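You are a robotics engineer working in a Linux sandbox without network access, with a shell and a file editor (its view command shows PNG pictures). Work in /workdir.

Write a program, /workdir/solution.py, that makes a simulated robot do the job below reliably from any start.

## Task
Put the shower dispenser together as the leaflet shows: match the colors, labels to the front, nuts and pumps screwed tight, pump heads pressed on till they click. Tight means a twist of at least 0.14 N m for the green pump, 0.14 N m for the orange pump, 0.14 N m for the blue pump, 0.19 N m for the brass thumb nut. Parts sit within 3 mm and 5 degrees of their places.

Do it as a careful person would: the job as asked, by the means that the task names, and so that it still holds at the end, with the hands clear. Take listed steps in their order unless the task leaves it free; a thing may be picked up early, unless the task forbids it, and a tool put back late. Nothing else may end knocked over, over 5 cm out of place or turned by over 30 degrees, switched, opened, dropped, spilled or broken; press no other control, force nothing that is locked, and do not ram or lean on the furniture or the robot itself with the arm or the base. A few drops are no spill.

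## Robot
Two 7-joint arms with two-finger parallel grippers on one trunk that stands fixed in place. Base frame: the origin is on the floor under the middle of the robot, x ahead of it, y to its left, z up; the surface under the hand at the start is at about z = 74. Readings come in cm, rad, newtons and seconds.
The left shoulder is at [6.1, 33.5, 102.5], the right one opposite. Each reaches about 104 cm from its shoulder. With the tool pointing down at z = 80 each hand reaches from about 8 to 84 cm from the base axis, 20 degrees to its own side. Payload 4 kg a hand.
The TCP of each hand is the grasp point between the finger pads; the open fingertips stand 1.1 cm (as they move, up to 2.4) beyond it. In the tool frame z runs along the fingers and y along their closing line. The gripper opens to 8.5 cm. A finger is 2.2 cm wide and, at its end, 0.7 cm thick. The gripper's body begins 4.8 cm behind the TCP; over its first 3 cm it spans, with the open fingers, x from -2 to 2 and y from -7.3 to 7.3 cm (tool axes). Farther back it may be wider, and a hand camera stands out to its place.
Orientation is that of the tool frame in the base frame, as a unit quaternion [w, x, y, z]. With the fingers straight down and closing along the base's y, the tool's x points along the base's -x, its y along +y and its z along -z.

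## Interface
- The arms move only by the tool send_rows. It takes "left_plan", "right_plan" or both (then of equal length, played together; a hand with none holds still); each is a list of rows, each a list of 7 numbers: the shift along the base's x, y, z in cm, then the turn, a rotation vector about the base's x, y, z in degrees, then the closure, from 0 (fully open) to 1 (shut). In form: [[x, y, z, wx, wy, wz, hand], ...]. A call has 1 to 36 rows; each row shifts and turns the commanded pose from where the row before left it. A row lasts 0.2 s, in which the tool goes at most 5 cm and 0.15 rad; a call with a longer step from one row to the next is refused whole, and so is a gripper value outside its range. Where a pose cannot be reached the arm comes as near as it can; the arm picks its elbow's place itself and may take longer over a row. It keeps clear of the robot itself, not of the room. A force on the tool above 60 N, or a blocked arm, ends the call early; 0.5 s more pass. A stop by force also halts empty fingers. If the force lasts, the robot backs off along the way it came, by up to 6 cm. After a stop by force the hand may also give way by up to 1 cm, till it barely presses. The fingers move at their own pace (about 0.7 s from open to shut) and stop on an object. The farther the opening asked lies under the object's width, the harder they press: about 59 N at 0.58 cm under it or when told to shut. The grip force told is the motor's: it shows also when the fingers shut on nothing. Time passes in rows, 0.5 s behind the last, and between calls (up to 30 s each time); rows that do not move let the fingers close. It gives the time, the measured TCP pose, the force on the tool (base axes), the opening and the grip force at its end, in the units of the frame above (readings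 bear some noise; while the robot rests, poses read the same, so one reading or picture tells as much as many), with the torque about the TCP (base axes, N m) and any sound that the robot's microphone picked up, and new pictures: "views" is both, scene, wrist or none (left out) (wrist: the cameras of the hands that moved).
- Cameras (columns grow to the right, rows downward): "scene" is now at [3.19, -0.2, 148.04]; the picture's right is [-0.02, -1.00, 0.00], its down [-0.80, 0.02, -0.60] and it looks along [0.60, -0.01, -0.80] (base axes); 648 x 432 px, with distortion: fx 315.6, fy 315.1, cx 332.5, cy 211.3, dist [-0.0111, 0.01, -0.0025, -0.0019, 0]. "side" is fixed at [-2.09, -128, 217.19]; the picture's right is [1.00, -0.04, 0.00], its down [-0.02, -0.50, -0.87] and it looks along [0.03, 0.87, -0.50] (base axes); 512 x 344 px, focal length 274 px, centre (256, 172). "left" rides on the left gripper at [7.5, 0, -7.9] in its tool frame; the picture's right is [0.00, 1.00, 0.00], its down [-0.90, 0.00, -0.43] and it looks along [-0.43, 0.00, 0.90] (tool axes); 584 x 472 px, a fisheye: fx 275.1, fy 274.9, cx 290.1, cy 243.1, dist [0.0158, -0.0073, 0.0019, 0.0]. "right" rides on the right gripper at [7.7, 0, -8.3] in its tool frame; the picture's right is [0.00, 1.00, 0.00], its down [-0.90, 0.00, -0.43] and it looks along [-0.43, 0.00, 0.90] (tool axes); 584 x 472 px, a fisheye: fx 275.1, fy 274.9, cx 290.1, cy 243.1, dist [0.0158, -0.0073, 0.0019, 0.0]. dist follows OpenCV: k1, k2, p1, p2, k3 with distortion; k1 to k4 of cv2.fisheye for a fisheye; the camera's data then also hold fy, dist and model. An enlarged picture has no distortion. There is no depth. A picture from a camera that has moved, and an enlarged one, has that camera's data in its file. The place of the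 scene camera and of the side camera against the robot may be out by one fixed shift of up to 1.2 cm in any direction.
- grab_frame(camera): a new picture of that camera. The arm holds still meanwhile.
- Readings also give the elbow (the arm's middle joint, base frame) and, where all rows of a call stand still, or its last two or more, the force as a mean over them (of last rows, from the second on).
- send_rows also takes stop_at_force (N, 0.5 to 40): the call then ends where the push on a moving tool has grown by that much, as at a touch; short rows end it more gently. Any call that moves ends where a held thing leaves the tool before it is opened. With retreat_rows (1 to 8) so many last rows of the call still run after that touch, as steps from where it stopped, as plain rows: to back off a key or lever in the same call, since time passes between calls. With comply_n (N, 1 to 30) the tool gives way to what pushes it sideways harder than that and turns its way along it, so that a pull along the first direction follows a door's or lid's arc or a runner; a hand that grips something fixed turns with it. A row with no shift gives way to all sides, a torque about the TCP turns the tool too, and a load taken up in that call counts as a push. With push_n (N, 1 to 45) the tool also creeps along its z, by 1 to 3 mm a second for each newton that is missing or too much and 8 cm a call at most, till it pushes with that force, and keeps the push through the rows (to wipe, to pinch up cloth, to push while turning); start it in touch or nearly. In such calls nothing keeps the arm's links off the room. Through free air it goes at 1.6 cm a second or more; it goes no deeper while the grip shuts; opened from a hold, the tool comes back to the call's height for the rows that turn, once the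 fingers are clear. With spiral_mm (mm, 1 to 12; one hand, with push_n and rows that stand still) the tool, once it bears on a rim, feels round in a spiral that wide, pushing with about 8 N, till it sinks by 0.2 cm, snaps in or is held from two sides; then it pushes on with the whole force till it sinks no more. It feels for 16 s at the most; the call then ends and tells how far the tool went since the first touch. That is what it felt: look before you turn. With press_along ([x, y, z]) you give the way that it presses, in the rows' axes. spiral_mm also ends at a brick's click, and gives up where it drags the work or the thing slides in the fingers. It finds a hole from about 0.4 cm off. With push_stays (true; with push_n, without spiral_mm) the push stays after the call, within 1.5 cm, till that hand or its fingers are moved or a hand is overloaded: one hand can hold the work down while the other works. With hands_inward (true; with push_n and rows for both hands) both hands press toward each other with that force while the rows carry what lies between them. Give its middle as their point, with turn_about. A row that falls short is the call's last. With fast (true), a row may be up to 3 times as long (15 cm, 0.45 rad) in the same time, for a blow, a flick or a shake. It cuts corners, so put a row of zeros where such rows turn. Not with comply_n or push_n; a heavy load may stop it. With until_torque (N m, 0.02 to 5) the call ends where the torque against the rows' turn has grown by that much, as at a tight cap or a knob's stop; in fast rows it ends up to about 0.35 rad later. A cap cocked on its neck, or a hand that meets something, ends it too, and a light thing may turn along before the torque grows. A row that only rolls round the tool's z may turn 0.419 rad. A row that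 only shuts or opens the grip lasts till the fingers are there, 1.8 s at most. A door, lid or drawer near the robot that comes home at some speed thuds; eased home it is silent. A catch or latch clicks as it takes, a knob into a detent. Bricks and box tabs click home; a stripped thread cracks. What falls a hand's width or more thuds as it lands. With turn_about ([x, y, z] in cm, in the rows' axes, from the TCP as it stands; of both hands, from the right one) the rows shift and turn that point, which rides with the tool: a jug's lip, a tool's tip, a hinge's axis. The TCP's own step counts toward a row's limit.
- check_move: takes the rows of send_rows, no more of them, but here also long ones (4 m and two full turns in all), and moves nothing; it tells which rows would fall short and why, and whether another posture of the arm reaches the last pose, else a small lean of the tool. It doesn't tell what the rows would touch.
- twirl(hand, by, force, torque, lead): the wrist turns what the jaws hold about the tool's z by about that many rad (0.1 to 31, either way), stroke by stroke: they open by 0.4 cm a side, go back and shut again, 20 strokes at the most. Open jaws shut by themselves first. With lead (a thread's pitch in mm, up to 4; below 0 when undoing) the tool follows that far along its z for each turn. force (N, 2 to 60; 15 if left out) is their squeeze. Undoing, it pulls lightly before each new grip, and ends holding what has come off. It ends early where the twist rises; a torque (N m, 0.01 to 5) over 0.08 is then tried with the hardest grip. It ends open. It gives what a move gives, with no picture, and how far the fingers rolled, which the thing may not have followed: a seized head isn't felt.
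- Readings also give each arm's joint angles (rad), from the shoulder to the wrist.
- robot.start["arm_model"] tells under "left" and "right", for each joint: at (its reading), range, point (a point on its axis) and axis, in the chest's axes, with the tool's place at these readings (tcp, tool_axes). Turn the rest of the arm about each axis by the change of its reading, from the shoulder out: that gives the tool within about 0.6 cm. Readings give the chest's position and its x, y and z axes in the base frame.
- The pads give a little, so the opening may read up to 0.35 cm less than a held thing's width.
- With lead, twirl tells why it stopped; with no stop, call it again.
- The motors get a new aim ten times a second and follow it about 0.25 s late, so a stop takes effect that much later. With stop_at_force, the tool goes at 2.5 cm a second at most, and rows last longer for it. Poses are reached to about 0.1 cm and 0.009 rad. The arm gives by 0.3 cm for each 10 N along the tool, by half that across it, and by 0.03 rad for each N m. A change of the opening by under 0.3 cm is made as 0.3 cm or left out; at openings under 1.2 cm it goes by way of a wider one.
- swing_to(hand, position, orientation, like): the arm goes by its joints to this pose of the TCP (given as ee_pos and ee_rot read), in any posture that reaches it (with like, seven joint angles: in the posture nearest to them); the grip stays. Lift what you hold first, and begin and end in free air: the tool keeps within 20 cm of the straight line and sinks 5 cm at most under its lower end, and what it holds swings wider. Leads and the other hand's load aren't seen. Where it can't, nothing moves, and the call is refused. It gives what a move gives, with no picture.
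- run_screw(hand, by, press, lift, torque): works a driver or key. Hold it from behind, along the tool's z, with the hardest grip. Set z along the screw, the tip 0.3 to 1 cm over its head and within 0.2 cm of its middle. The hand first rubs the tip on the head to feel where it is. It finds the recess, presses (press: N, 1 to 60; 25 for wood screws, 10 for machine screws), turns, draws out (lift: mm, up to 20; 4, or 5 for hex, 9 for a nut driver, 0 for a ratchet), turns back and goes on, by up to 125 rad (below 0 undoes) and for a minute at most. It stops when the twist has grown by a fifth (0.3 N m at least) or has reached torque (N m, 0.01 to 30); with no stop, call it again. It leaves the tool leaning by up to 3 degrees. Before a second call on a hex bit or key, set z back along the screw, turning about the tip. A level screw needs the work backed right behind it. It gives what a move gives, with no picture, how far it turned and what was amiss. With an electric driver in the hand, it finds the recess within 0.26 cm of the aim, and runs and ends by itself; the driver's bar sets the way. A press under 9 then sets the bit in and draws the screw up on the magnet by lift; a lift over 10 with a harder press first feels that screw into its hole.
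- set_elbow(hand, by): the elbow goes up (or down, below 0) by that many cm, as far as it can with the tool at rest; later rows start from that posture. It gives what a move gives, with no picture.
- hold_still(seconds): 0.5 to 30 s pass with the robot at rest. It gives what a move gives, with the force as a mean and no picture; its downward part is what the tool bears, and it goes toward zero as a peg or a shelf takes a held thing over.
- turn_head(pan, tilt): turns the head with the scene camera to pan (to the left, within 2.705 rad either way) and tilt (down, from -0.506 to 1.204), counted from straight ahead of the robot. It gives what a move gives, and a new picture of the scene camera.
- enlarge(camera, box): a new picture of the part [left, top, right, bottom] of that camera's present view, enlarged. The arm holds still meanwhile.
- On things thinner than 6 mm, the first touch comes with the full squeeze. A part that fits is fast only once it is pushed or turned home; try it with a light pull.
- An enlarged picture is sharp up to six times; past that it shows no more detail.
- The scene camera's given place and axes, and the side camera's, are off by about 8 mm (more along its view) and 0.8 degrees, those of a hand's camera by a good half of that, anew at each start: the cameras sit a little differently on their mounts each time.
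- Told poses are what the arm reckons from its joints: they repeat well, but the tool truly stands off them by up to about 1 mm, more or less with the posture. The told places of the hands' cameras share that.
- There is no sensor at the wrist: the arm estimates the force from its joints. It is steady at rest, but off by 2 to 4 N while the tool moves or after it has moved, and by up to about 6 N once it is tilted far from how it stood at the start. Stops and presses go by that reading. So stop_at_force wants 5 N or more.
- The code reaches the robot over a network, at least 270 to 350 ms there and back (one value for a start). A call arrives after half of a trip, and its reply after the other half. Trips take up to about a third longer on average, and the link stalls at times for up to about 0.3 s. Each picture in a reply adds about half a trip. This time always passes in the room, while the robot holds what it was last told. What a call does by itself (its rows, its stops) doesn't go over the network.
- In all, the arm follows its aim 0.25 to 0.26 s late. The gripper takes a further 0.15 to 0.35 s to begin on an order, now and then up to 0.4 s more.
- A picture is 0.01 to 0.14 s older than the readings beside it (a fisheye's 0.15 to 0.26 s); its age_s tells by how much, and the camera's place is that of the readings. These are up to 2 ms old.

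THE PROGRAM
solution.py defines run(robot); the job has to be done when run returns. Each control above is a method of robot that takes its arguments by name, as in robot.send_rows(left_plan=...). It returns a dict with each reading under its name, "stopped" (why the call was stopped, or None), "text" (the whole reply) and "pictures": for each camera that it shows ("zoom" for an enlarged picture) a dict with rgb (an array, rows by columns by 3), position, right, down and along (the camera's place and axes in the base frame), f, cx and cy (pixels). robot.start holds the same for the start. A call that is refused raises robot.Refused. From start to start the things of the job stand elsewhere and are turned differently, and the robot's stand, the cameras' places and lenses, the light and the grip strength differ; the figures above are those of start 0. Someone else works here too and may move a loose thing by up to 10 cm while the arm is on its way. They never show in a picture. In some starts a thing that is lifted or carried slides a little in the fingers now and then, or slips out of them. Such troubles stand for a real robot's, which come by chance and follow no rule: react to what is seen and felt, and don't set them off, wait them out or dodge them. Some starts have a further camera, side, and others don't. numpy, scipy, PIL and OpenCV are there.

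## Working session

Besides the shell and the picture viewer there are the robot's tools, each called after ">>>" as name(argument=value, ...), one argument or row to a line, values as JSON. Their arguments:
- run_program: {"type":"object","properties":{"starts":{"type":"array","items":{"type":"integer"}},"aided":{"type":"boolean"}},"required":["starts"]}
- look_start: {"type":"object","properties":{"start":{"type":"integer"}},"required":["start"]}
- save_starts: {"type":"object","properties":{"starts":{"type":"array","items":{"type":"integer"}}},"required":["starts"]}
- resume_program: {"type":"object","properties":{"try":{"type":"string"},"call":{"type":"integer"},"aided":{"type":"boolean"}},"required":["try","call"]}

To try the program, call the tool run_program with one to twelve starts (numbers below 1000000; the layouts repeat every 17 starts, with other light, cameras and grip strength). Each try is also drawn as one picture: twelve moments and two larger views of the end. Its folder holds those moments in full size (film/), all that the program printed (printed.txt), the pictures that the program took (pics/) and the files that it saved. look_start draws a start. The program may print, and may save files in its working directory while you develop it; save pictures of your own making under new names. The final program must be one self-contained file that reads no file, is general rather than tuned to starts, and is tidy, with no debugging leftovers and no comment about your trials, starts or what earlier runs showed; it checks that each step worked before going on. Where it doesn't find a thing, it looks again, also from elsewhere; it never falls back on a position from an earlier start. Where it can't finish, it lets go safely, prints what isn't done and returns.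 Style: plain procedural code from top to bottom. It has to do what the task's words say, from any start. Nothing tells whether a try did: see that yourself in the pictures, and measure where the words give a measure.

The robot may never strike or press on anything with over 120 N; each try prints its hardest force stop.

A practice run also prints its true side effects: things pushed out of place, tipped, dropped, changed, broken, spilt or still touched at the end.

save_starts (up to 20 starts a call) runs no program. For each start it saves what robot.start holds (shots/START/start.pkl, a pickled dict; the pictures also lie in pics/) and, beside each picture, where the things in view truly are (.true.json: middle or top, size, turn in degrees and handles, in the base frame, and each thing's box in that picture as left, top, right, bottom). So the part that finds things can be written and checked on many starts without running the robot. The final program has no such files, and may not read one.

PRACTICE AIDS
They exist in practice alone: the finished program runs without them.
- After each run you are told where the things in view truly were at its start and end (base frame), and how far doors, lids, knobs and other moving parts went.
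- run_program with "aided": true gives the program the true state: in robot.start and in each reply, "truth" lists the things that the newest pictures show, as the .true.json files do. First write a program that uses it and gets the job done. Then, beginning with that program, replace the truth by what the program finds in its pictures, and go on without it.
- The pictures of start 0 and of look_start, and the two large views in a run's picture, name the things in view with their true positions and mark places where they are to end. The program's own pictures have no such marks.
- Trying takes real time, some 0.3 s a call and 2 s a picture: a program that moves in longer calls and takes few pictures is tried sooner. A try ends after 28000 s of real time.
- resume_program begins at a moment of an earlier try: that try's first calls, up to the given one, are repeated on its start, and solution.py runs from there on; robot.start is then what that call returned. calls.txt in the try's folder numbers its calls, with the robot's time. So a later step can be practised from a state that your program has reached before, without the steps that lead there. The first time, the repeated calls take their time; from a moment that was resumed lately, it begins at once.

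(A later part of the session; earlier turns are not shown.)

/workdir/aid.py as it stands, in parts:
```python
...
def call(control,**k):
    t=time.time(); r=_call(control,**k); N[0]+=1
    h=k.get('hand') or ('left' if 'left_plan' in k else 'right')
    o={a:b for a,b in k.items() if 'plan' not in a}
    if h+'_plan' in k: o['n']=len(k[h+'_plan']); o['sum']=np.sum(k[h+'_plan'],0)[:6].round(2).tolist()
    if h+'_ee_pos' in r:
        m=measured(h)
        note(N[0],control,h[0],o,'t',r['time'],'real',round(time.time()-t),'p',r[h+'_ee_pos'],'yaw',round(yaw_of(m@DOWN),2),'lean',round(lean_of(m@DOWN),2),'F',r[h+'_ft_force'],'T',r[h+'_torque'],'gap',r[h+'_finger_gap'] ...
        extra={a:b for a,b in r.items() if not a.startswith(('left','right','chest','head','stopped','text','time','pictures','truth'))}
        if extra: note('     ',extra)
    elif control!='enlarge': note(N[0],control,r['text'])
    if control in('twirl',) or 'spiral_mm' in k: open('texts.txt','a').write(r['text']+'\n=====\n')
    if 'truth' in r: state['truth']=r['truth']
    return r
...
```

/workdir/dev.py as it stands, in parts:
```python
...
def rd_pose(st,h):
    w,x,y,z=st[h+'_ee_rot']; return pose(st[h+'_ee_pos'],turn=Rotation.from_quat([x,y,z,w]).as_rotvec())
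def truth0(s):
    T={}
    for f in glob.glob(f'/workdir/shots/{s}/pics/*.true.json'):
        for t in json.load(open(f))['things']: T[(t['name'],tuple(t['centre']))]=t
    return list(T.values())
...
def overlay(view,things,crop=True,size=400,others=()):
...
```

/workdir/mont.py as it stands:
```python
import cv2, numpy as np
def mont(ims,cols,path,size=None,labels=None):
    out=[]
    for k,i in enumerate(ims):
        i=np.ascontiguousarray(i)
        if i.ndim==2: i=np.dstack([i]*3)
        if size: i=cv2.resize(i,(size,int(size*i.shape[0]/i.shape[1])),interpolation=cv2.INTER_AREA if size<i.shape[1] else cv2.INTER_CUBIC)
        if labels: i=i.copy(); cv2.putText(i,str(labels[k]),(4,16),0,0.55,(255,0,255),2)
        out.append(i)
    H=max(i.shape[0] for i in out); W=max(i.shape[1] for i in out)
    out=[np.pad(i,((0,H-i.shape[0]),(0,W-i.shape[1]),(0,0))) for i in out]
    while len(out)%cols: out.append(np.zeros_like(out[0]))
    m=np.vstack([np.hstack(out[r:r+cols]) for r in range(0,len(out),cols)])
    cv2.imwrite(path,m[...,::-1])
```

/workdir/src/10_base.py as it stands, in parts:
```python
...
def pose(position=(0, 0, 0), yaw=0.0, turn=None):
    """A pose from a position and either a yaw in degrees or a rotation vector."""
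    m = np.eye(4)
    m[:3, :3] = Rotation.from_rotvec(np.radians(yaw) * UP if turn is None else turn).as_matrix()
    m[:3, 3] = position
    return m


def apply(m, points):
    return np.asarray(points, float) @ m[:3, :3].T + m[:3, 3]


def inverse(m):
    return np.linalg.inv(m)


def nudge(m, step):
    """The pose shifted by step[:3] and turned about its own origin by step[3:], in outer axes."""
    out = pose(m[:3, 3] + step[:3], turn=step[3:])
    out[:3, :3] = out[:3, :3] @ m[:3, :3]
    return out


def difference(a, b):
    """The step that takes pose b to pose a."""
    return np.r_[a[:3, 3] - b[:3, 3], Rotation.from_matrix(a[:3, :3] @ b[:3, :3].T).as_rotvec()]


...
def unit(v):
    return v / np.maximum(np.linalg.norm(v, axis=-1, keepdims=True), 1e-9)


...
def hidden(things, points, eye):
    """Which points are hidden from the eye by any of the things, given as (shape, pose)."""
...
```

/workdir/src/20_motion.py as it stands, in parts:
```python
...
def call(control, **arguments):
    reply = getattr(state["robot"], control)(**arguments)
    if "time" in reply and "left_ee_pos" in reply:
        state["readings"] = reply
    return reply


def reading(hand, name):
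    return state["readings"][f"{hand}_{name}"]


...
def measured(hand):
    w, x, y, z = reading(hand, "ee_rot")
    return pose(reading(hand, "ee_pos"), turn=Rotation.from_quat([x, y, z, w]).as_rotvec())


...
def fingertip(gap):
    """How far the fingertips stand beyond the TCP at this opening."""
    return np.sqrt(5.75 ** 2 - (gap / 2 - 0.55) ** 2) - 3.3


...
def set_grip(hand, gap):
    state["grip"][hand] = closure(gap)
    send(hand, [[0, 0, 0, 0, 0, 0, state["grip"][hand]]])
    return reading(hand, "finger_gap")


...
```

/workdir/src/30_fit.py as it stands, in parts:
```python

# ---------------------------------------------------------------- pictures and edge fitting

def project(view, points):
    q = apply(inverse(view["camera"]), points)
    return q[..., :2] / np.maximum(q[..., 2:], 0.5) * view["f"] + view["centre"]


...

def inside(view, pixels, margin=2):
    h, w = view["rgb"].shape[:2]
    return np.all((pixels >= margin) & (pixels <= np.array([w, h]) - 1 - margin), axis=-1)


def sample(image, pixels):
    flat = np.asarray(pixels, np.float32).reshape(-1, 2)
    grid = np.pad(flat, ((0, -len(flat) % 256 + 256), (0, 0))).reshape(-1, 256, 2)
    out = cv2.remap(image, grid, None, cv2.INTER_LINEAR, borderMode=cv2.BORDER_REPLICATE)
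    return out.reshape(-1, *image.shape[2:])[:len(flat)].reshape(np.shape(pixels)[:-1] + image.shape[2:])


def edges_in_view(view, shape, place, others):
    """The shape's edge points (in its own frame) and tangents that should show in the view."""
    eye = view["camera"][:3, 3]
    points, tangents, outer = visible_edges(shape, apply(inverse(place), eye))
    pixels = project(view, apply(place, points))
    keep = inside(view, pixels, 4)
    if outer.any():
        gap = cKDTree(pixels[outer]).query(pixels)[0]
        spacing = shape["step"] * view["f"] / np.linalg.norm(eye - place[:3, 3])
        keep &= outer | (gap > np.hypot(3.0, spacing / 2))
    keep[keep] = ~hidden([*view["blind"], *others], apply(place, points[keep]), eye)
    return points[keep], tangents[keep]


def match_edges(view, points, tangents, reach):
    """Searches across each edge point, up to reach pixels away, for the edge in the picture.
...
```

View /workdir/pics/A.png

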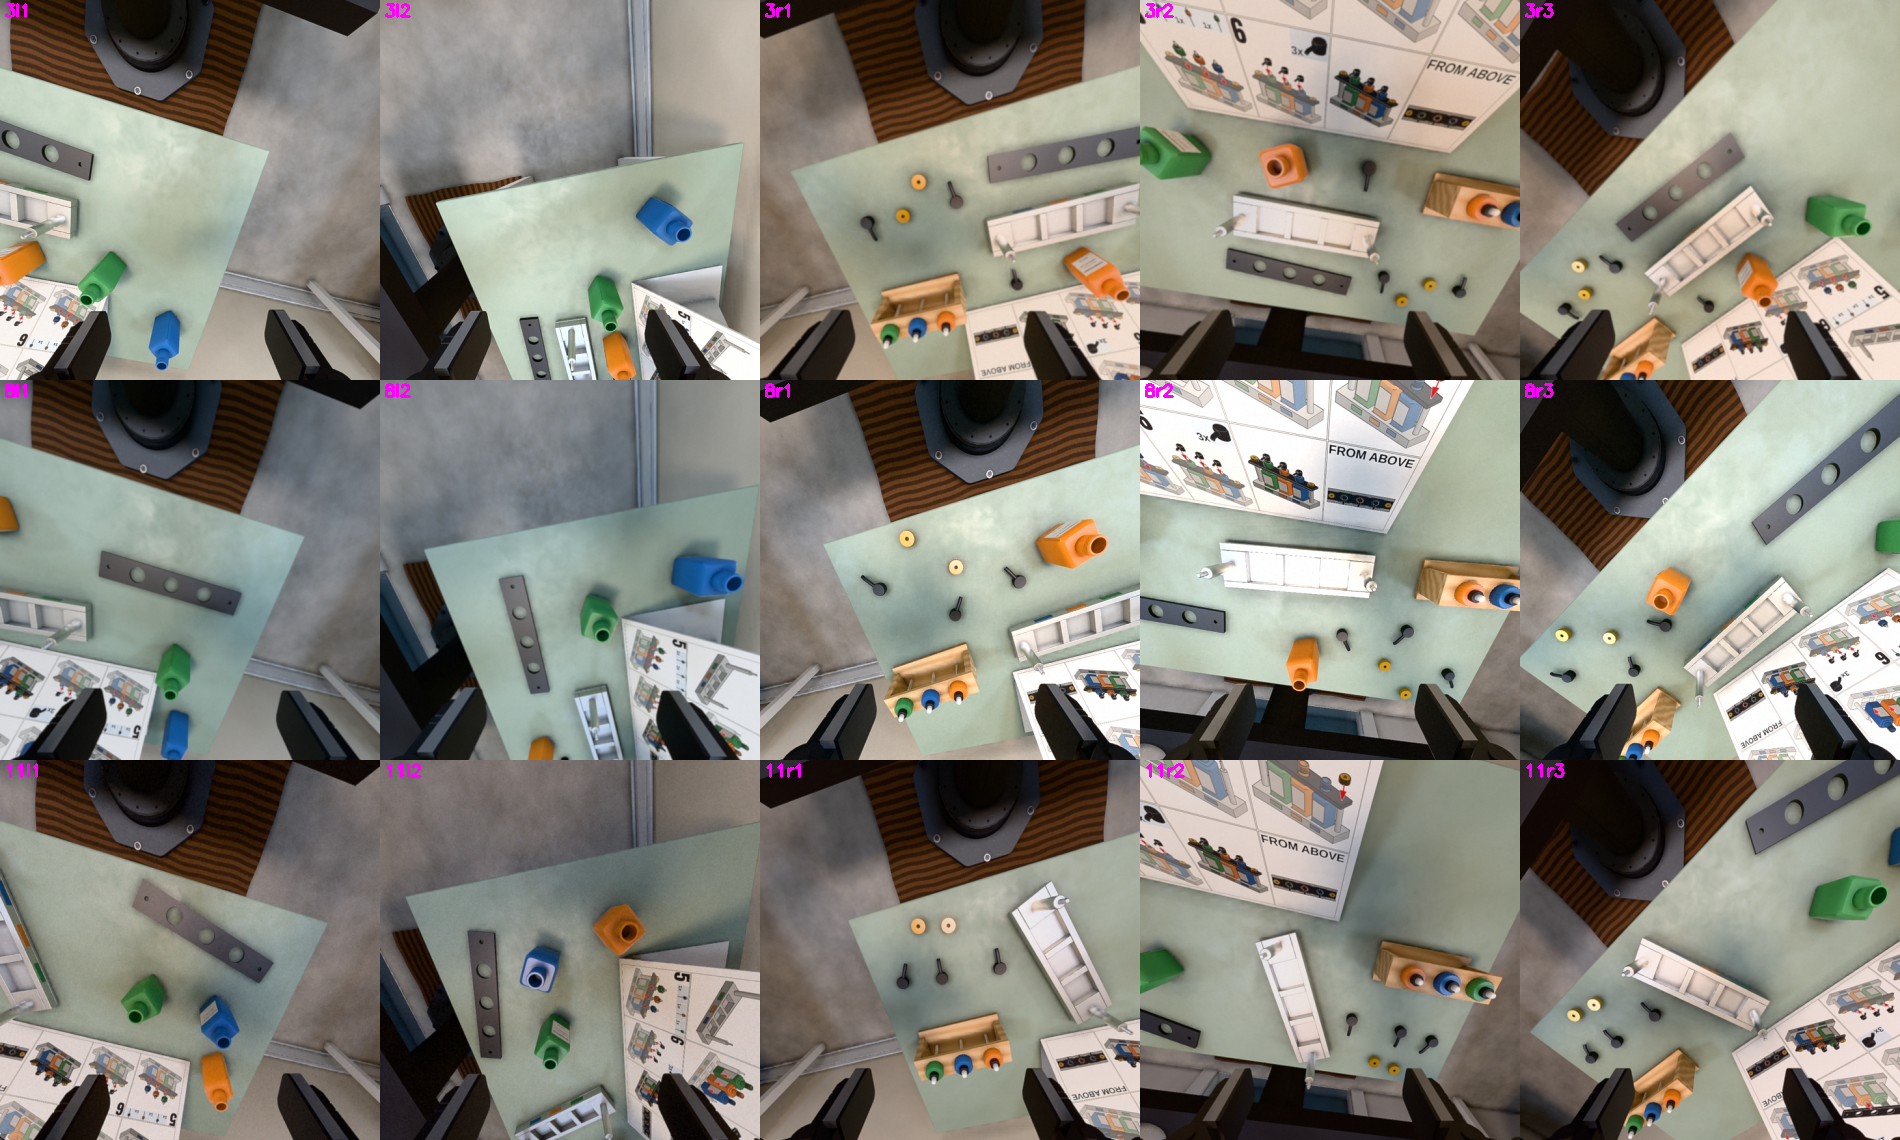

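```bash
cd /workdir && python3 - <<'EOF'
s=open('src/30_fit.py').read()
a=s.index('def inside('); b=s.index('def sample(')
s=s[:a]+s[b:]
s=s.replace('''def edges_in_view(view, shape, place, others):''','''def in_sight(view, points):
    """Which points lie in the picture and are not behind the gripper."""
    pixels = project(view, points)
    size = np.array(view["rgb"].shape[1::-1])
    depth = (points - view["camera"][:3, 3]) @ view["camera"][:3, 2]
    column, row = np.moveaxis(np.clip(pixels, 0, size - 1).astype(int) // 4, -1, 0)
    return np.all((pixels >= 4) & (pixels <= size - 5), axis=-1) & (depth > 1) & (depth < view["free"][row, column])


def edges_in_view(view, shape, place, others):''')
s=s.replace("keep = inside(view, pixels, 4)","keep = in_sight(view, apply(place, points))")
s=s.replace('''keep[keep] = ~hidden([*view["blind"], *others], apply(place, points[keep]), eye)''','''keep[keep] = ~hidden(others, apply(place, points[keep]), eye)''')
open('src/30_fit.py','w').write(s)
EOF
cat > src/35_camera.py <<'EOF'


# ---------------------------------------------------------------- the hand cameras

MOUNT = pose((7.69, 0, -8.31), turn=(0, np.radians(-25.5), 0)) @ pose(yaw=90)
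WIDE, NEAR, HELD, FINGERS = [90, 5, 490, 405], [140, 50, 440, 350], [170, 130, 410, 370], [120, 250, 460, 460]
FINGER_OUTLINE = np.array([
    [[0.927, -4.990, 0.889], [0.943, -4.319, 0.861]], [[0.595, -4.259, 1.027], [-0.732, -4.257, 1.019]],
    [[-1.098, -4.257, 0.599], [-1.112, -4.258, -2.599]], [[1.076, -4.909, -0.144], [1.083, -4.894, 0.449]],
    [[0.815, -1.512, -4.825], [0.812, -0.789, -4.823]], [[0.822, -0.714, -4.853], [0.819, -0.061, -5.028]],
    [[-0.958, -4.575, -3.057], [-1.358, -3.206, -4.656]]])
mounts = {}


def gripper_boxes(gap):
    """The gripper as boxes (lowest and highest corner) in the tool frame."""
    half, tip = gap / 2, fingertip(gap)
    side = np.array([[[-1.15, half, tip - 3.8], [1.15, half + 0.75, tip + 0.05]],
                     [[-1.2, half + 0.7, tip - 3.8], [1.2, half + 1.45, tip - 0.9]],
                     [[-2.0, half - 0.2, tip - 6.5], [2.0, half + 3.1, tip - 3.8]],
                     [[-2.0, 1.3, -12.0], [2.0, 7.0, tip - 6.0]]])
    mirrored = np.sort(side * [1, -1, 1], axis=1)
    return np.vstack([side, mirrored, [[[-1.0, -4.0, -12.0], [1.0, 4.0, -4.7]]]])


def make_view(picture, tool, mount, gap):
    """A picture with its camera's pose and, for every fourth pixel, the depth at which the gripper blocks it."""
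    rgb = picture["rgb"]
    centre = np.array([picture["cx"], picture["cy"]])
    pixels = np.stack(np.meshgrid(np.arange(2, rgb.shape[1] + 2, 4), np.arange(2, rgb.shape[0] + 2, 4)), -1)
    rays = np.dstack([(pixels - centre) / picture["f"], np.ones(pixels.shape[:2])]) @ mount[:3, :3].T + 1e-9
    free = np.full(pixels.shape[:2], 1e3, np.float32)
    for box in gripper_boxes(gap):
        low, high = (box[0] - mount[:3, 3]) / rays, (box[1] - mount[:3, 3]) / rays
        enter, leave = np.minimum(low, high).max(axis=2), np.maximum(low, high).min(axis=2)
        free = np.where((enter < leave) & (enter > 0), np.minimum(free, enter), free)
    return {"rgb": rgb, "smooth": cv2.GaussianBlur(rgb.astype(np.float32), (0, 0), 0.7), "f": picture["f"],
            "centre": centre, "camera": tool @ mount, "free": cv2.erode(free, np.ones((3, 3)))}


def look(hand, box):
    picture = call("enlarge", camera=hand, box=box)["pictures"]["zoom"]
    return make_view(picture, measured(hand), mounts.get(hand, MOUNT), reading(hand, "finger_gap"))


def find_mount(view):
    """The camera's true pose in the tool frame, from the outline of the wide open gripper in its picture,
    and the share of that outline which fits."""
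    ends = np.vstack([FINGER_OUTLINE, FINGER_OUTLINE[:, ::-1] * [1, -1, 1]])
    runs = np.repeat(ends[:, 1] - ends[:, 0], 8, axis=0)
    points = np.repeat(ends[:, 0], 8, axis=0) + runs * np.tile((np.arange(8) + 0.5) / 8, len(ends))[:, None]
    tangents = unit(runs)
    view = dict(view, camera=MOUNT)
    run = unit(project(view, points + 0.02 * tangents) - project(view, points))
    outward = 4 * np.c_[run[:, 1], -run[:, 0]]
    shifts = np.mgrid[-1:1.01:0.08, -1:1.01:0.08, -2.2:2.21:0.12].reshape(3, -1).T @ MOUNT[:3, :3].T
    pixels = project(view, points - shifts[:, None])
    light = cv2.GaussianBlur(np.minimum(view["rgb"].max(axis=2), 110).astype(np.float32), (0, 0), 2.5)
    contrast = (sample(light, pixels + outward) - sample(light, pixels - outward)).mean(axis=1)
    mount = nudge(MOUNT, np.r_[shifts[contrast.argmax()], 0, 0, 0])
    prior = np.diag([0, 0, 0, 1, 1, 1]) / 0.03 ** 2
    for reach in (8, 6, 4, 3, 2.5, 2.5, 2.5):
        miss, strength, shift = match_edges(dict(view, camera=mount), points, tangents, reach)
        rows = -np.c_[shift, np.cross(points - mount[:3, 3], shift)]
        step = np.zeros(6)
        for _ in range(5):
            weighted = rows.T * (strength > 6) / (1 + ((miss - rows @ step) / (reach / 5)) ** 2)
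            step = np.linalg.solve(weighted @ rows + prior + 1e-3 * np.eye(6),
                                   weighted @ miss + prior @ difference(MOUNT, mount))
        mount = nudge(mount, step)
    return mount, np.mean((strength > 6) & (np.abs(miss) < 0.8))
EOF
cat > d1.py <<'EOF'
from dev import *
D={}
for s in range(12):
    L={l['name']:l for l in pickle.load(open(f'runs/005_start{s}/log.pkl','rb'))}
    M={}
    for h in ('left','right'):
        M[h],sh=find_mount(make_view(L[h[0]+'g']['pic'],np.eye(4),MOUNT,8.5))
        print(s,h,np.round(difference(M[h],MOUNT)*[1,1,1,57.3,57.3,57.3],2),round(sh,2),end=' | ')
    print()
    D[s]=dict(M=M,V={n:make_view(l['pic'],rd_pose(l['state'],l['hand']),M[l['hand']],8.5) for n,l in L.items() if n[1]!='g'},T=truth0(s))
pickle.dump(D,open('survey.pkl','wb'))
ims=[]
for s,n in ((3,'r1'),(8,'l2'),(11,'r3')):
    v=D[s]['V'][n]; im=overlay(v,[(SHAPES[k],m) for k,c,m in map(tpose,D[s]['T']) if k in SHAPES],crop=False)
    im[cv2.resize(v['free'],im.shape[1::-1],interpolation=0)<100]+=np.uint8([0,0,60]); ims.append(im)
mont(ims,3,'pics/A.png')
EOF
python3 d1.py
```

```text
0 left [ 0.62 -0.13 -0.95  0.15 -0.09  0.31] 0.84 | 0 right [-0.54  0.36  0.23  0.22 -0.16  0.02] 0.98 | 
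1 left [ 0.16 -0.27 -1.03  0.27  0.44  0.04] 0.86 | 1 right [-0.    0.54 -0.27  0.21  0.24  0.26] 0.88 | 
2 left [ 0.52  0.04 -0.83  0.4  -2.77  0.16] 0.6 | 2 right [-0.08  0.21 -0.37 -0.03  0.18  0.26] 0.89 | 
3 left [ 0.31  0.14 -0.14 -0.32 -0.17  0.34] 0.92 | 3 right [-0.42  0.49  0.7   0.02  0.22 -0.42] 0.96 | 
4 left [ 0.15 -0.52  0.27 -0.17 -0.23 -0.8 ] 0.88 | 4 right [ 0.08  0.31 -0.1  -0.51  0.02  0.27] 0.88 | 
5 left [ 0.26  0.58 -0.09  0.15  0.06  0.12] 0.92 | 5 right [-0.64  0.33  0.58  0.44 -0.1  -0.12] 0.95 | 
6 left [ 0.81 -0.09 -0.44  0.36 -2.66 -0.3 ] 0.75 | 6 right [-0.81  0.18  0.34 -0.34 -0.08 -0.21] 0.99 | 
7 left [ 0.59 -0.01 -0.19 -0.06  0.08  0.09] 0.86 | 7 right [-0.43 -0.04  0.06  0.23  0.07 -0.41] 0.94 | 
8 left [-0.5  -0.02  0.73  0.58  0.2  -0.45] 0.98 | 8 right [-0.23 -0.33 -0.   -0.17 -0.06 -0.06] 0.91 | 
9 left [ 0.05  0.22  0.26 -0.25  0.07 -0.21] 0.99 | 9 right [ 0.26  0.31 -1.05  0.36 -0.43  0.15] 0.83 | 
10 left [ 0.35 -0.23  0.28  0.34 -0.33 -0.52] 0.96 | 10 right [-0.2   0.23  0.47  0.1  -0.2  -0.56] 0.97 | 
11 left [-0.14 -0.22  0.8  -0.34 -0.4   0.08] 0.97 | 11 right [ 0.85  0.03 -0.41 -0.18 -2.41 -0.22] 0.66 | 
```

View /workdir/pics/A.png

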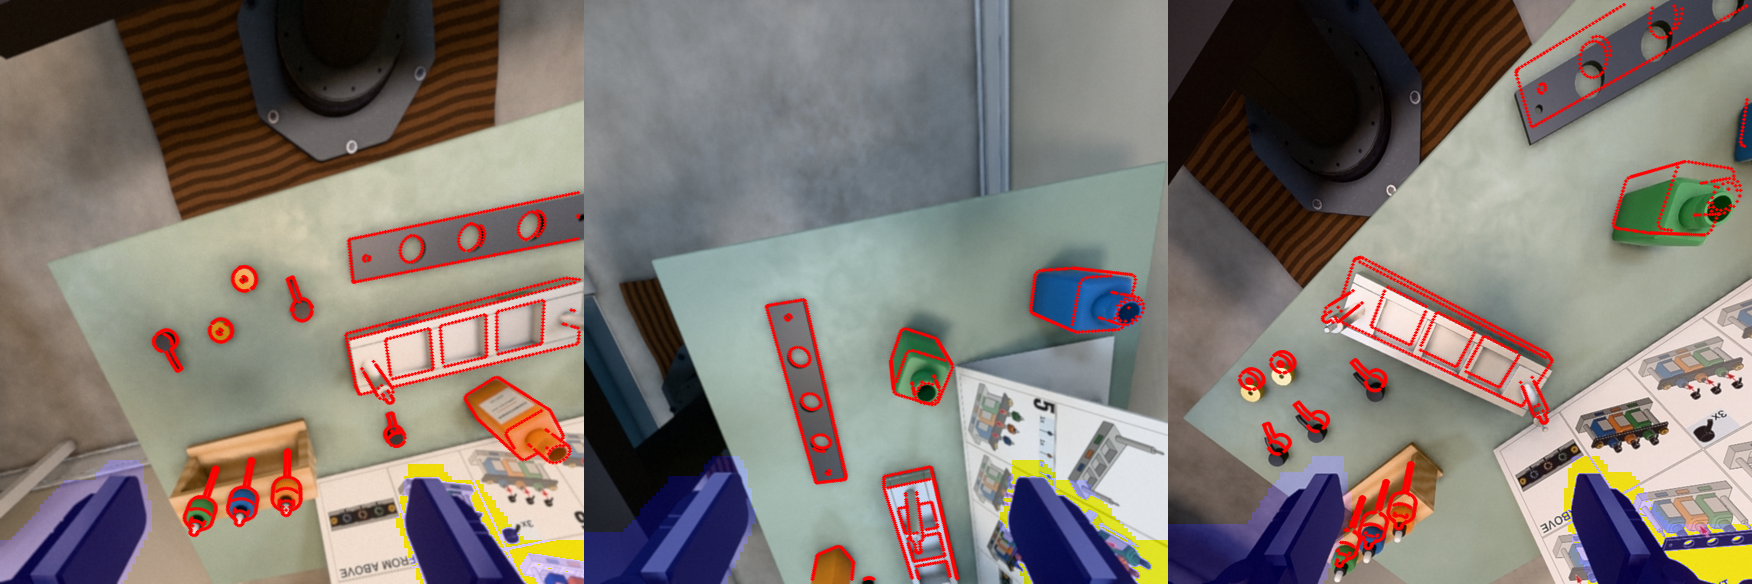

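```bash
cd /workdir && python3 - <<'EOF'
s=open('src/35_camera.py').read()
s=s.replace('''    prior = np.diag([0, 0, 0, 1, 1, 1]) / 0.03 ** 2
    for reach in (8, 6, 4, 3, 2.5, 2.5, 2.5):
''','''    for reach, tilt in ((5, 0.001), (4, 0.002), (3, 0.004), (2.5, 0.008), (2.5, 0.02), (2.5, 0.02)):
        prior = np.diag([0, 0, 0, 1, 1, 1]) / tilt ** 2
''')
open('src/35_camera.py','w').write(s)
EOF
python3 d1.py; python3 - <<'EOF'
import pickle,numpy as np
k,X,_=pickle.load(open('/workdir/cal.pkl','rb'))
exec(open('/workdir/dev.py').read())
D=pickle.load(open('/workdir/survey.pkl','rb'))
E=np.array([difference(D[s]['M']['left' if n=='lg' else 'right'],MOUNT@pose(x[:3],turn=x[3:])) for (s,n),x in zip(k,X)])*[1,1,1,57.3,57.3,57.3]
print(np.abs(E).max(0).round(3),E.std(0).round(3))
EOF
```

```text
0 left [ 0.62 -0.13 -0.95  0.15 -0.08  0.3 ] 0.84 | 0 right [-0.54  0.36  0.23  0.22 -0.16  0.01] 0.98 | 
1 left [ 0.16 -0.28 -1.03  0.27  0.44  0.02] 0.86 | 1 right [-0.    0.54 -0.27  0.2   0.24  0.26] 0.88 | 
2 left [ 0.52 -0.02 -1.37  0.23  0.29 -0.14] 0.62 | 2 right [-0.08  0.21 -0.37 -0.02  0.18  0.26] 0.89 | 
3 left [ 0.3   0.14 -0.14 -0.32 -0.17  0.35] 0.92 | 3 right [-0.41  0.49  0.71  0.02  0.21 -0.41] 0.96 | 
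4 left [ 0.15 -0.52  0.27 -0.16 -0.22 -0.79] 0.88 | 4 right [ 0.08  0.31 -0.1  -0.51  0.02  0.26] 0.88 | 
5 left [ 0.26  0.58 -0.09  0.15  0.06  0.12] 0.92 | 5 right [-0.64  0.33  0.58  0.43 -0.1  -0.13] 0.95 | 
6 left [ 0.39 -0.05 -0.66 -0.18 -0.05  0.36] 0.86 | 6 right [-0.81  0.18  0.34 -0.34 -0.08 -0.21] 0.99 | 
7 left [ 0.59 -0.01 -0.19 -0.06  0.08  0.09] 0.86 | 7 right [-0.43 -0.04  0.06  0.23  0.07 -0.41] 0.94 | 
8 left [-0.5  -0.02  0.73  0.58  0.18 -0.46] 0.98 | 8 right [-0.23 -0.33 -0.   -0.17 -0.06 -0.06] 0.91 | 
9 left [ 0.05  0.22  0.26 -0.24  0.07 -0.2 ] 0.99 | 9 right [ 0.26  0.31 -1.05  0.36 -0.42  0.15] 0.83 | 
10 left [ 0.35 -0.23  0.28  0.34 -0.33 -0.52] 0.96 | 10 right [-0.2   0.23  0.47  0.1  -0.2  -0.55] 0.97 | 
11 left [-0.14 -0.22  0.8  -0.35 -0.4   0.08] 0.97 | 11 right [ 0.47  0.02 -0.61 -0.24 -0.02 -0.15] 0.86 | 
[0.694 0.043 0.476 0.144 0.214 0.128] [0.14  0.016 0.095 0.055 0.073 0.051]
```

```bash
cd /workdir && cat > d2.py <<'EOF'
from dev import *
k,X,_=pickle.load(open('/workdir/cal.pkl','rb'))
D=pickle.load(open('/workdir/survey.pkl','rb'))
ims=[]
ends = np.vstack([FINGER_OUTLINE, FINGER_OUTLINE[:, ::-1] * [1, -1, 1]])
for (s,n),x in zip(k,X):
    M=D[s]['M']['left' if n=='lg' else 'right']; M6=MOUNT@pose(x[:3],turn=x[3:]); e=difference(M,M6)
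    if np.abs(e[:3]).max()>0.06 or (s,n) in((0,'lg'),(9,'rg')):
        print(s,n,e.round(3))
        p={l['name']:l for l in pickle.load(open(f'runs/005_start{s}/log.pkl','rb'))}[n]['pic']
        im=(255*(p['rgb']/255.)**0.5).astype(np.uint8)[60:440].copy()
        for m,c in ((M,(255,0,0)),(M6,(0,255,0))):
            for a,b in project(make_view(p,np.eye(4),m,8.5),ends)-[0,60]: cv2.line(im,tuple((a*16).astype(int)),tuple((b*16).astype(int)),c,1,cv2.LINE_AA,4)
        ims.append(im)
mont(ims,2,'pics/A.png',800)
EOF
python3 d2.py
```

```text
0 lg [-0.038  0.001 -0.012  0.     0.003 -0.   ]
2 lg [ 0.694 -0.017 -0.476  0.001  0.004 -0.002]
9 rg [ 0.025 -0.028  0.004 -0.001 -0.002 -0.001]
```

View /workdir/pics/A.png

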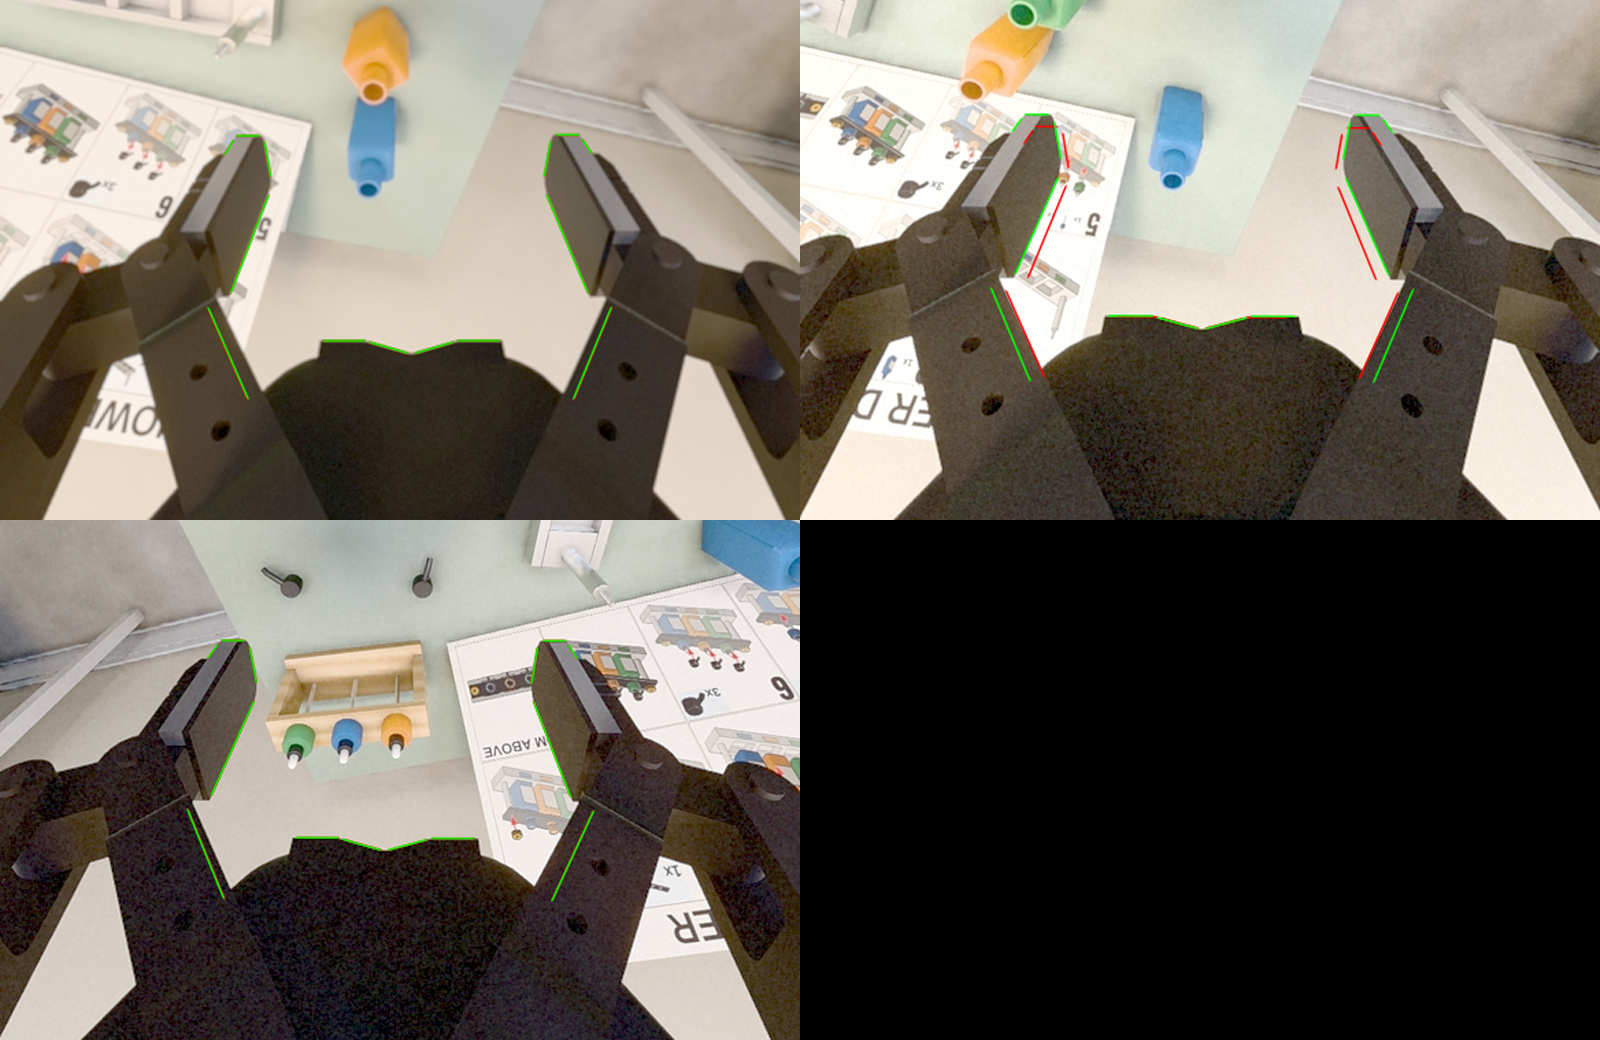

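```bash
cd /workdir && cat > d3.py <<'EOF'
from dev import *
keys,X,segs=pickle.load(open('/workdir/cal.pkl','rb'))
segs=FINGER_OUTLINE.copy()
P={}
for s in range(12):
    for l in pickle.load(open(f'runs/005_start{s}/log.pkl','rb')):
        if l['name'][1]=='g': P[s,l['name']]=make_view(l['pic'],np.eye(4),MOUNT,8.5)
cam=lambda x: MOUNT@pose(x[:3],turn=x[3:])
v=dict(P[2,'lg'],camera=cam(X[keys.index((2,'lg'))]))
def bp(uv,ax,val):
    M=v['camera']; r=M[:3,:3]@np.r_[(np.array(uv)-v['centre'])/v['f'],1]; return M[:3,3]+r*(val-M[ax,3])/r[ax]
segs[6]=[bp((151,272),0,-1.3),bp((172,322),0,-1.3)]
print(segs[6])
def pts(segs,n=8):
    ends=np.vstack([segs,segs[:,::-1]*[1,-1,1]]); runs=np.repeat(ends[:,1]-ends[:,0],n,0)
    return np.repeat(ends[:,0],n,0)+runs*np.tile((np.arange(n)+.5)/n,len(ends))[:,None],unit(runs)
s0=segs.copy(); X0=X.copy()
for it,R in enumerate((5,4,3,2.5,2.5,2.5)):
    Pt,T=pts(segs); obs=[]
    for k,x in zip(keys,X):
        v=P[k]; v['camera']=cam(x); off,st,_=match_edges(v,Pt,T,R); q=project(v,Pt); run=unit(project(v,Pt+.02*T)-q); ac=np.c_[run[:,1],-run[:,0]]
        obs.append((q+ac*off[:,None],ac,st))
    def res(z):
        X=z[:6*len(keys)].reshape(-1,6); sg=z[6*len(keys):].reshape(-1,2,3); Pt,T=pts(sg); o=[]
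        for k,x,(q,ac,st) in zip(keys,X,obs):
            P[k]['camera']=cam(x); o.append(np.sum((project(P[k],Pt)-q)*ac,1)*(st>6))
        o.append((sg-s0).ravel()/0.3); o.append(X[:,3:].ravel()/0.03)
        o.append((X.mean(0)-X0.mean(0))/[.002,.002,.002,.0001,.0001,.0001])
        o.append(np.r_[sg[1,:,1]+4.255,sg[2,:,1]+4.255]/0.02)
        return np.concatenate(o)
    z=np.r_[X.ravel(),segs.ravel()]
    r0=res(z); J=np.stack([(res(z+1e-4*e)-r0)/1e-4 for e in np.eye(len(z))],1); s=np.zeros(len(z)); n=len(Pt)*len(keys)
    for _ in range(6):
        w=np.ones(len(r0)); w[:n]=1/(1+((r0+J@s)[:n]/(R/5))**2); s=-np.linalg.solve((J.T*w)@J,(J.T*w)@r0)
    z=z+s; X=z[:6*len(keys)].reshape(-1,6); segs=z[6*len(keys):].reshape(-1,2,3); r=res(z)[:n]
    print(R,np.median(np.abs(r)),np.mean(np.abs(r)>1))
print(np.round(segs,3).tolist()); print(np.abs(r.reshape(len(keys),-1,8)).mean((0,2)).round(2))
print(X.mean(0)*[1,1,1,57.3,57.3,57.3],X.std(0)*[1,1,1,57.3,57.3,57.3])
pickle.dump((keys,X,segs),open('cal2.pkl','wb'))
EOF
python3 d3.py
```

```text
[[-1.3        -4.35905296 -2.87754464]
 [-1.3        -3.2068716  -4.3055732 ]]
5 0.09806784727705128 0.06063988095238095
4 0.08776081206075517 0.046130952380952384
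3 0.07819336891968037 0.050595238095238096
2.5 0.07321817686591811 0.041294642857142856
2.5 0.07425358651907715 0.03125
2.5 0.07425191061552133 0.031994047619047616
[[[0.954, -4.994, 0.853], [0.982, -4.325, 0.807]], [[0.594, -4.258, 1.025], [-0.732, -4.256, 1.017]], [[-1.094, -4.255, 0.599], [-1.105, -4.255, -2.599]], [[1.077, -4.911, -0.144], [1.083, -4.892, 0.449]], [[0.854, -1.512, -4.844], [0.849, -0.789, -4.842]], [[0.859, -0.718, -4.869], [0.857, -0.065, -5.044]], [[-1.081, -4.418, -3.001], [-1.309, -3.247, -4.338]]]
[0.3  0.14 0.15 0.28 0.08 0.06 0.26 0.23 0.18 0.14 0.29 0.07 0.05 0.42]
[ 0.09009016  0.04390468 -0.05203178 -0.04377385 -0.00360975 -0.06877567] [0.27987929 0.2667351  0.61712882 0.34052163 0.26279051 0.3289867 ]
```

```bash
cd /workdir && python3 - <<'EOF'
import re,pickle,numpy as np
segs=pickle.load(open('cal2.pkl','rb'))[2]
s=open('src/35_camera.py').read()
a=s.index('FINGER_OUTLINE = '); b=s.index('mounts = {}')
f=lambda g:'[%s]'%', '.join('[%.3f, %.3f, %.3f]'%tuple(p) for p in g)
s=s[:a]+'FINGER_OUTLINE = np.array([\n'+',\n'.join('    '+', '.join(f(g) for g in segs[i:i+2]) for i in range(0,len(segs),2))+'])\n'+s[b:]
open('src/35_camera.py','w').write(s)
EOF
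python3 d1.py | cut -c1-150; cat > d4.py <<'EOF'
from dev import *
D=pickle.load(open('survey.pkl','rb'))
def things(T): return [(k,m) for k,c,m in map(tpose,T) if k in SHAPES]
sets={}
for s in D:
    if s in(1,9): continue
    for n,v in D[s]['V'].items():
        h='left' if n[0]=='l' else 'right'
        sets.setdefault('survey_'+h,[]).append((v,v['camera']@inverse(D[s]['M'][h]),D[s]['M'][h],things(D[s]['T']),s))
for r in ('006','007','008','009'):
    for l in pickle.load(open(f'runs/{r}_start0/log.pkl','rb')):
        h=l['hand']; tool=rd_pose(l['state'],h); M=D[0]['M'][h]
        v=make_view(l['pic'],tool,M,l['state'][h+'_finger_gap'])
        sets.setdefault('close_'+h,[]).append((v,tool,M,things(l['truth']),r))
pickle.dump(sets,open('sets.pkl','wb'))
def solve(items,verbose=True):
    d=np.zeros(6)
    for reach in (0.35,0.25,0.15):
        A=[];b=[];W=[]
        for v,tool,M,T,_ in items:
            v['camera']=tool@nudge(M,d); oth=[(SHAPES[k],m) for k,m in T]
            for i,(k,m) in enumerate(T):
                if not in_sight(v,apply(m,[[0,0,1]]))[0]: continue
                P,Tn=edges_in_view(v,SHAPES[k],m,[o for j,o in enumerate(oth) if j!=i and np.linalg.norm(o[1][:2,3]-m[:2,3])<20])
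                if len(P)<8: continue
                P=apply(m,P); pc=v['f']/np.median(np.linalg.norm(P-v['camera'][:3,3],axis=1))
                off,st,sh=match_edges(v,P,Tn@m[:3,:3].T,max(2.5,reach*pc))
                sh=sh@tool[:3,:3]; Pl=(P-v['camera'][:3,3])@tool[:3,:3]
                A.append(-np.c_[sh,np.cross(Pl,sh)]/pc); b.append(off/pc); W.append((st>4)*min(1,60/len(P)))
        A,b,W=np.vstack(A),np.concatenate(b),np.concatenate(W); s=np.zeros(6)
        for _ in range(8):
            w=W/(1+((b-A@s)/0.12)**2); s=np.linalg.solve((A.T*w)@A,(A.T*w)@b)
        d+=s
    return d*[1,1,1,57.3,57.3,57.3],np.median(np.abs(b-A@s)[W>0])
for k,items in sets.items():
    d,r=solve(items); print(k,len(items),d.round(3),r.round(3))
EOF
python3 d4.py
```

```text
0 left [ 0.67 -0.13 -0.93  0.18 -0.35  0.28] 0.92 | 0 right [-0.54  0.35  0.23  0.2  -0.15 -0.01] 0.85 | 
1 left [ 0.17 -0.27 -1.02  0.27  0.39  0.03] 0.93 | 1 right [ 0.02  0.54 -0.26  0.2   0.12  0.24] 0.79 | 
2 left [-0.12 -0.   -0.88  0.18 -0.17  0.  ] 0.84 | 2 right [-0.11  0.2  -0.37 -0.05  0.33  0.22] 0.86 | 
3 left [ 0.31  0.13 -0.14 -0.35 -0.19  0.33] 0.85 | 3 right [-0.44  0.49  0.69  0.    0.39 -0.42] 0.82 | 
4 left [ 0.12 -0.51  0.26 -0.15 -0.07 -0.78] 0.83 | 4 right [ 0.1   0.31 -0.09 -0.53 -0.11  0.25] 0.81 | 
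5 left [ 0.29  0.58 -0.08  0.14 -0.08  0.11] 0.93 | 5 right [-0.62  0.33  0.58  0.42 -0.19 -0.13] 0.82 | 
6 left [ 0.37 -0.06 -0.66 -0.2   0.09  0.34] 0.94 | 6 right [-0.8   0.19  0.34 -0.32 -0.12 -0.2 ] 0.85 | 
7 left [ 0.5  -0.02 -0.21 -0.14  0.52 -0.01] 0.8 | 7 right [-0.44 -0.04  0.06  0.23  0.12 -0.41] 0.82 | 
8 left [-0.52 -0.02  0.72  0.59  0.31 -0.45] 0.88 | 8 right [-0.22 -0.32  0.   -0.15 -0.09 -0.05] 0.86 | 
9 left [ 0.03  0.22  0.26 -0.24  0.14 -0.2 ] 0.87 | 9 right [ 0.23  0.32 -1.05  0.39 -0.29  0.19] 0.91 | 
10 left [ 0.36 -0.23  0.28  0.34 -0.39 -0.51] 0.82 | 10 right [-0.17  0.23  0.48  0.09 -0.39 -0.55] 0.85 | 
11 left [-0.14 -0.22  0.8  -0.34 -0.43  0.08] 0.88 | 11 right [ 0.38  0.02 -0.65 -0.26  0.49 -0.15] 0.99 | 
survey_left 20 [-0.008 -0.058 -0.093 -0.067  0.027 -0.044] 0.095
survey_right 30 [ 0.121 -0.038  0.022 -0.075 -0.125 -0.031] 0.089
close_left 13 [ 0.064  0.025  0.054  0.005 -0.168  0.046] 0.044
close_right 40 [ 0.067 -0.026  0.044 -0.055 -0.064 -0.068] 0.042
```

```bash
cd /workdir && cat > d5.py <<'EOF'
exec(open('d4.py').read().split("for k,items in sets.items():")[0])
R={}
for h in ('left','right'):
    for s in D:
        it=[i for i in sets['survey_'+h] if i[4]==s]
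        if not it: continue
        d,r=solve(it); R[s,h]=nudge(D[s]['M'][h],d/[1,1,1,57.3,57.3,57.3])
pickle.dump(R,open('truthmount.pkl','wb'))
EOF
python3 d5.py; cat > d6.py <<'EOF'
from dev import *
R=pickle.load(open('truthmount.pkl','rb'))
G={(s,l['hand']):make_view(l['pic'],np.eye(4),MOUNT,8.5) for s in range(12) for l in pickle.load(open(f'runs/005_start{s}/log.pkl','rb')) if l['name'][1]=='g'}
src=open('src/35_camera.py').read()
for last in ('0.02','0.008','0.004'):
    exec(src.replace('(2.5, 0.008), (2.5, 0.02), (2.5, 0.02)',f'(2.5, {min(0.008,float(last))}), (2.5, {last}), (2.5, {last})'))
    E=np.array([difference(R[k],find_mount(G[k])[0]) for k in R])*[1,1,1,57.3,57.3,57.3]
    print(last,np.median(E,0).round(3),E.std(0).round(3))
print((np.array([difference(R[k],MOUNT) for k in R])*[1,1,1,57.3,57.3,57.3]).std(0).round(3))
EOF
python3 d6.py
```

```text
0.02 [ 0.068 -0.027 -0.011 -0.054 -0.043 -0.013] [0.12  0.116 0.108 0.144 0.254 0.107]
0.008 [ 0.065 -0.032 -0.012 -0.078 -0.05   0.002] [0.119 0.118 0.108 0.154 0.228 0.102]
0.004 [ 0.053 -0.034 -0.007 -0.093 -0.082 -0.039] [0.118 0.127 0.108 0.183 0.203 0.112]
[0.456 0.302 0.504 0.337 0.26  0.314]
```

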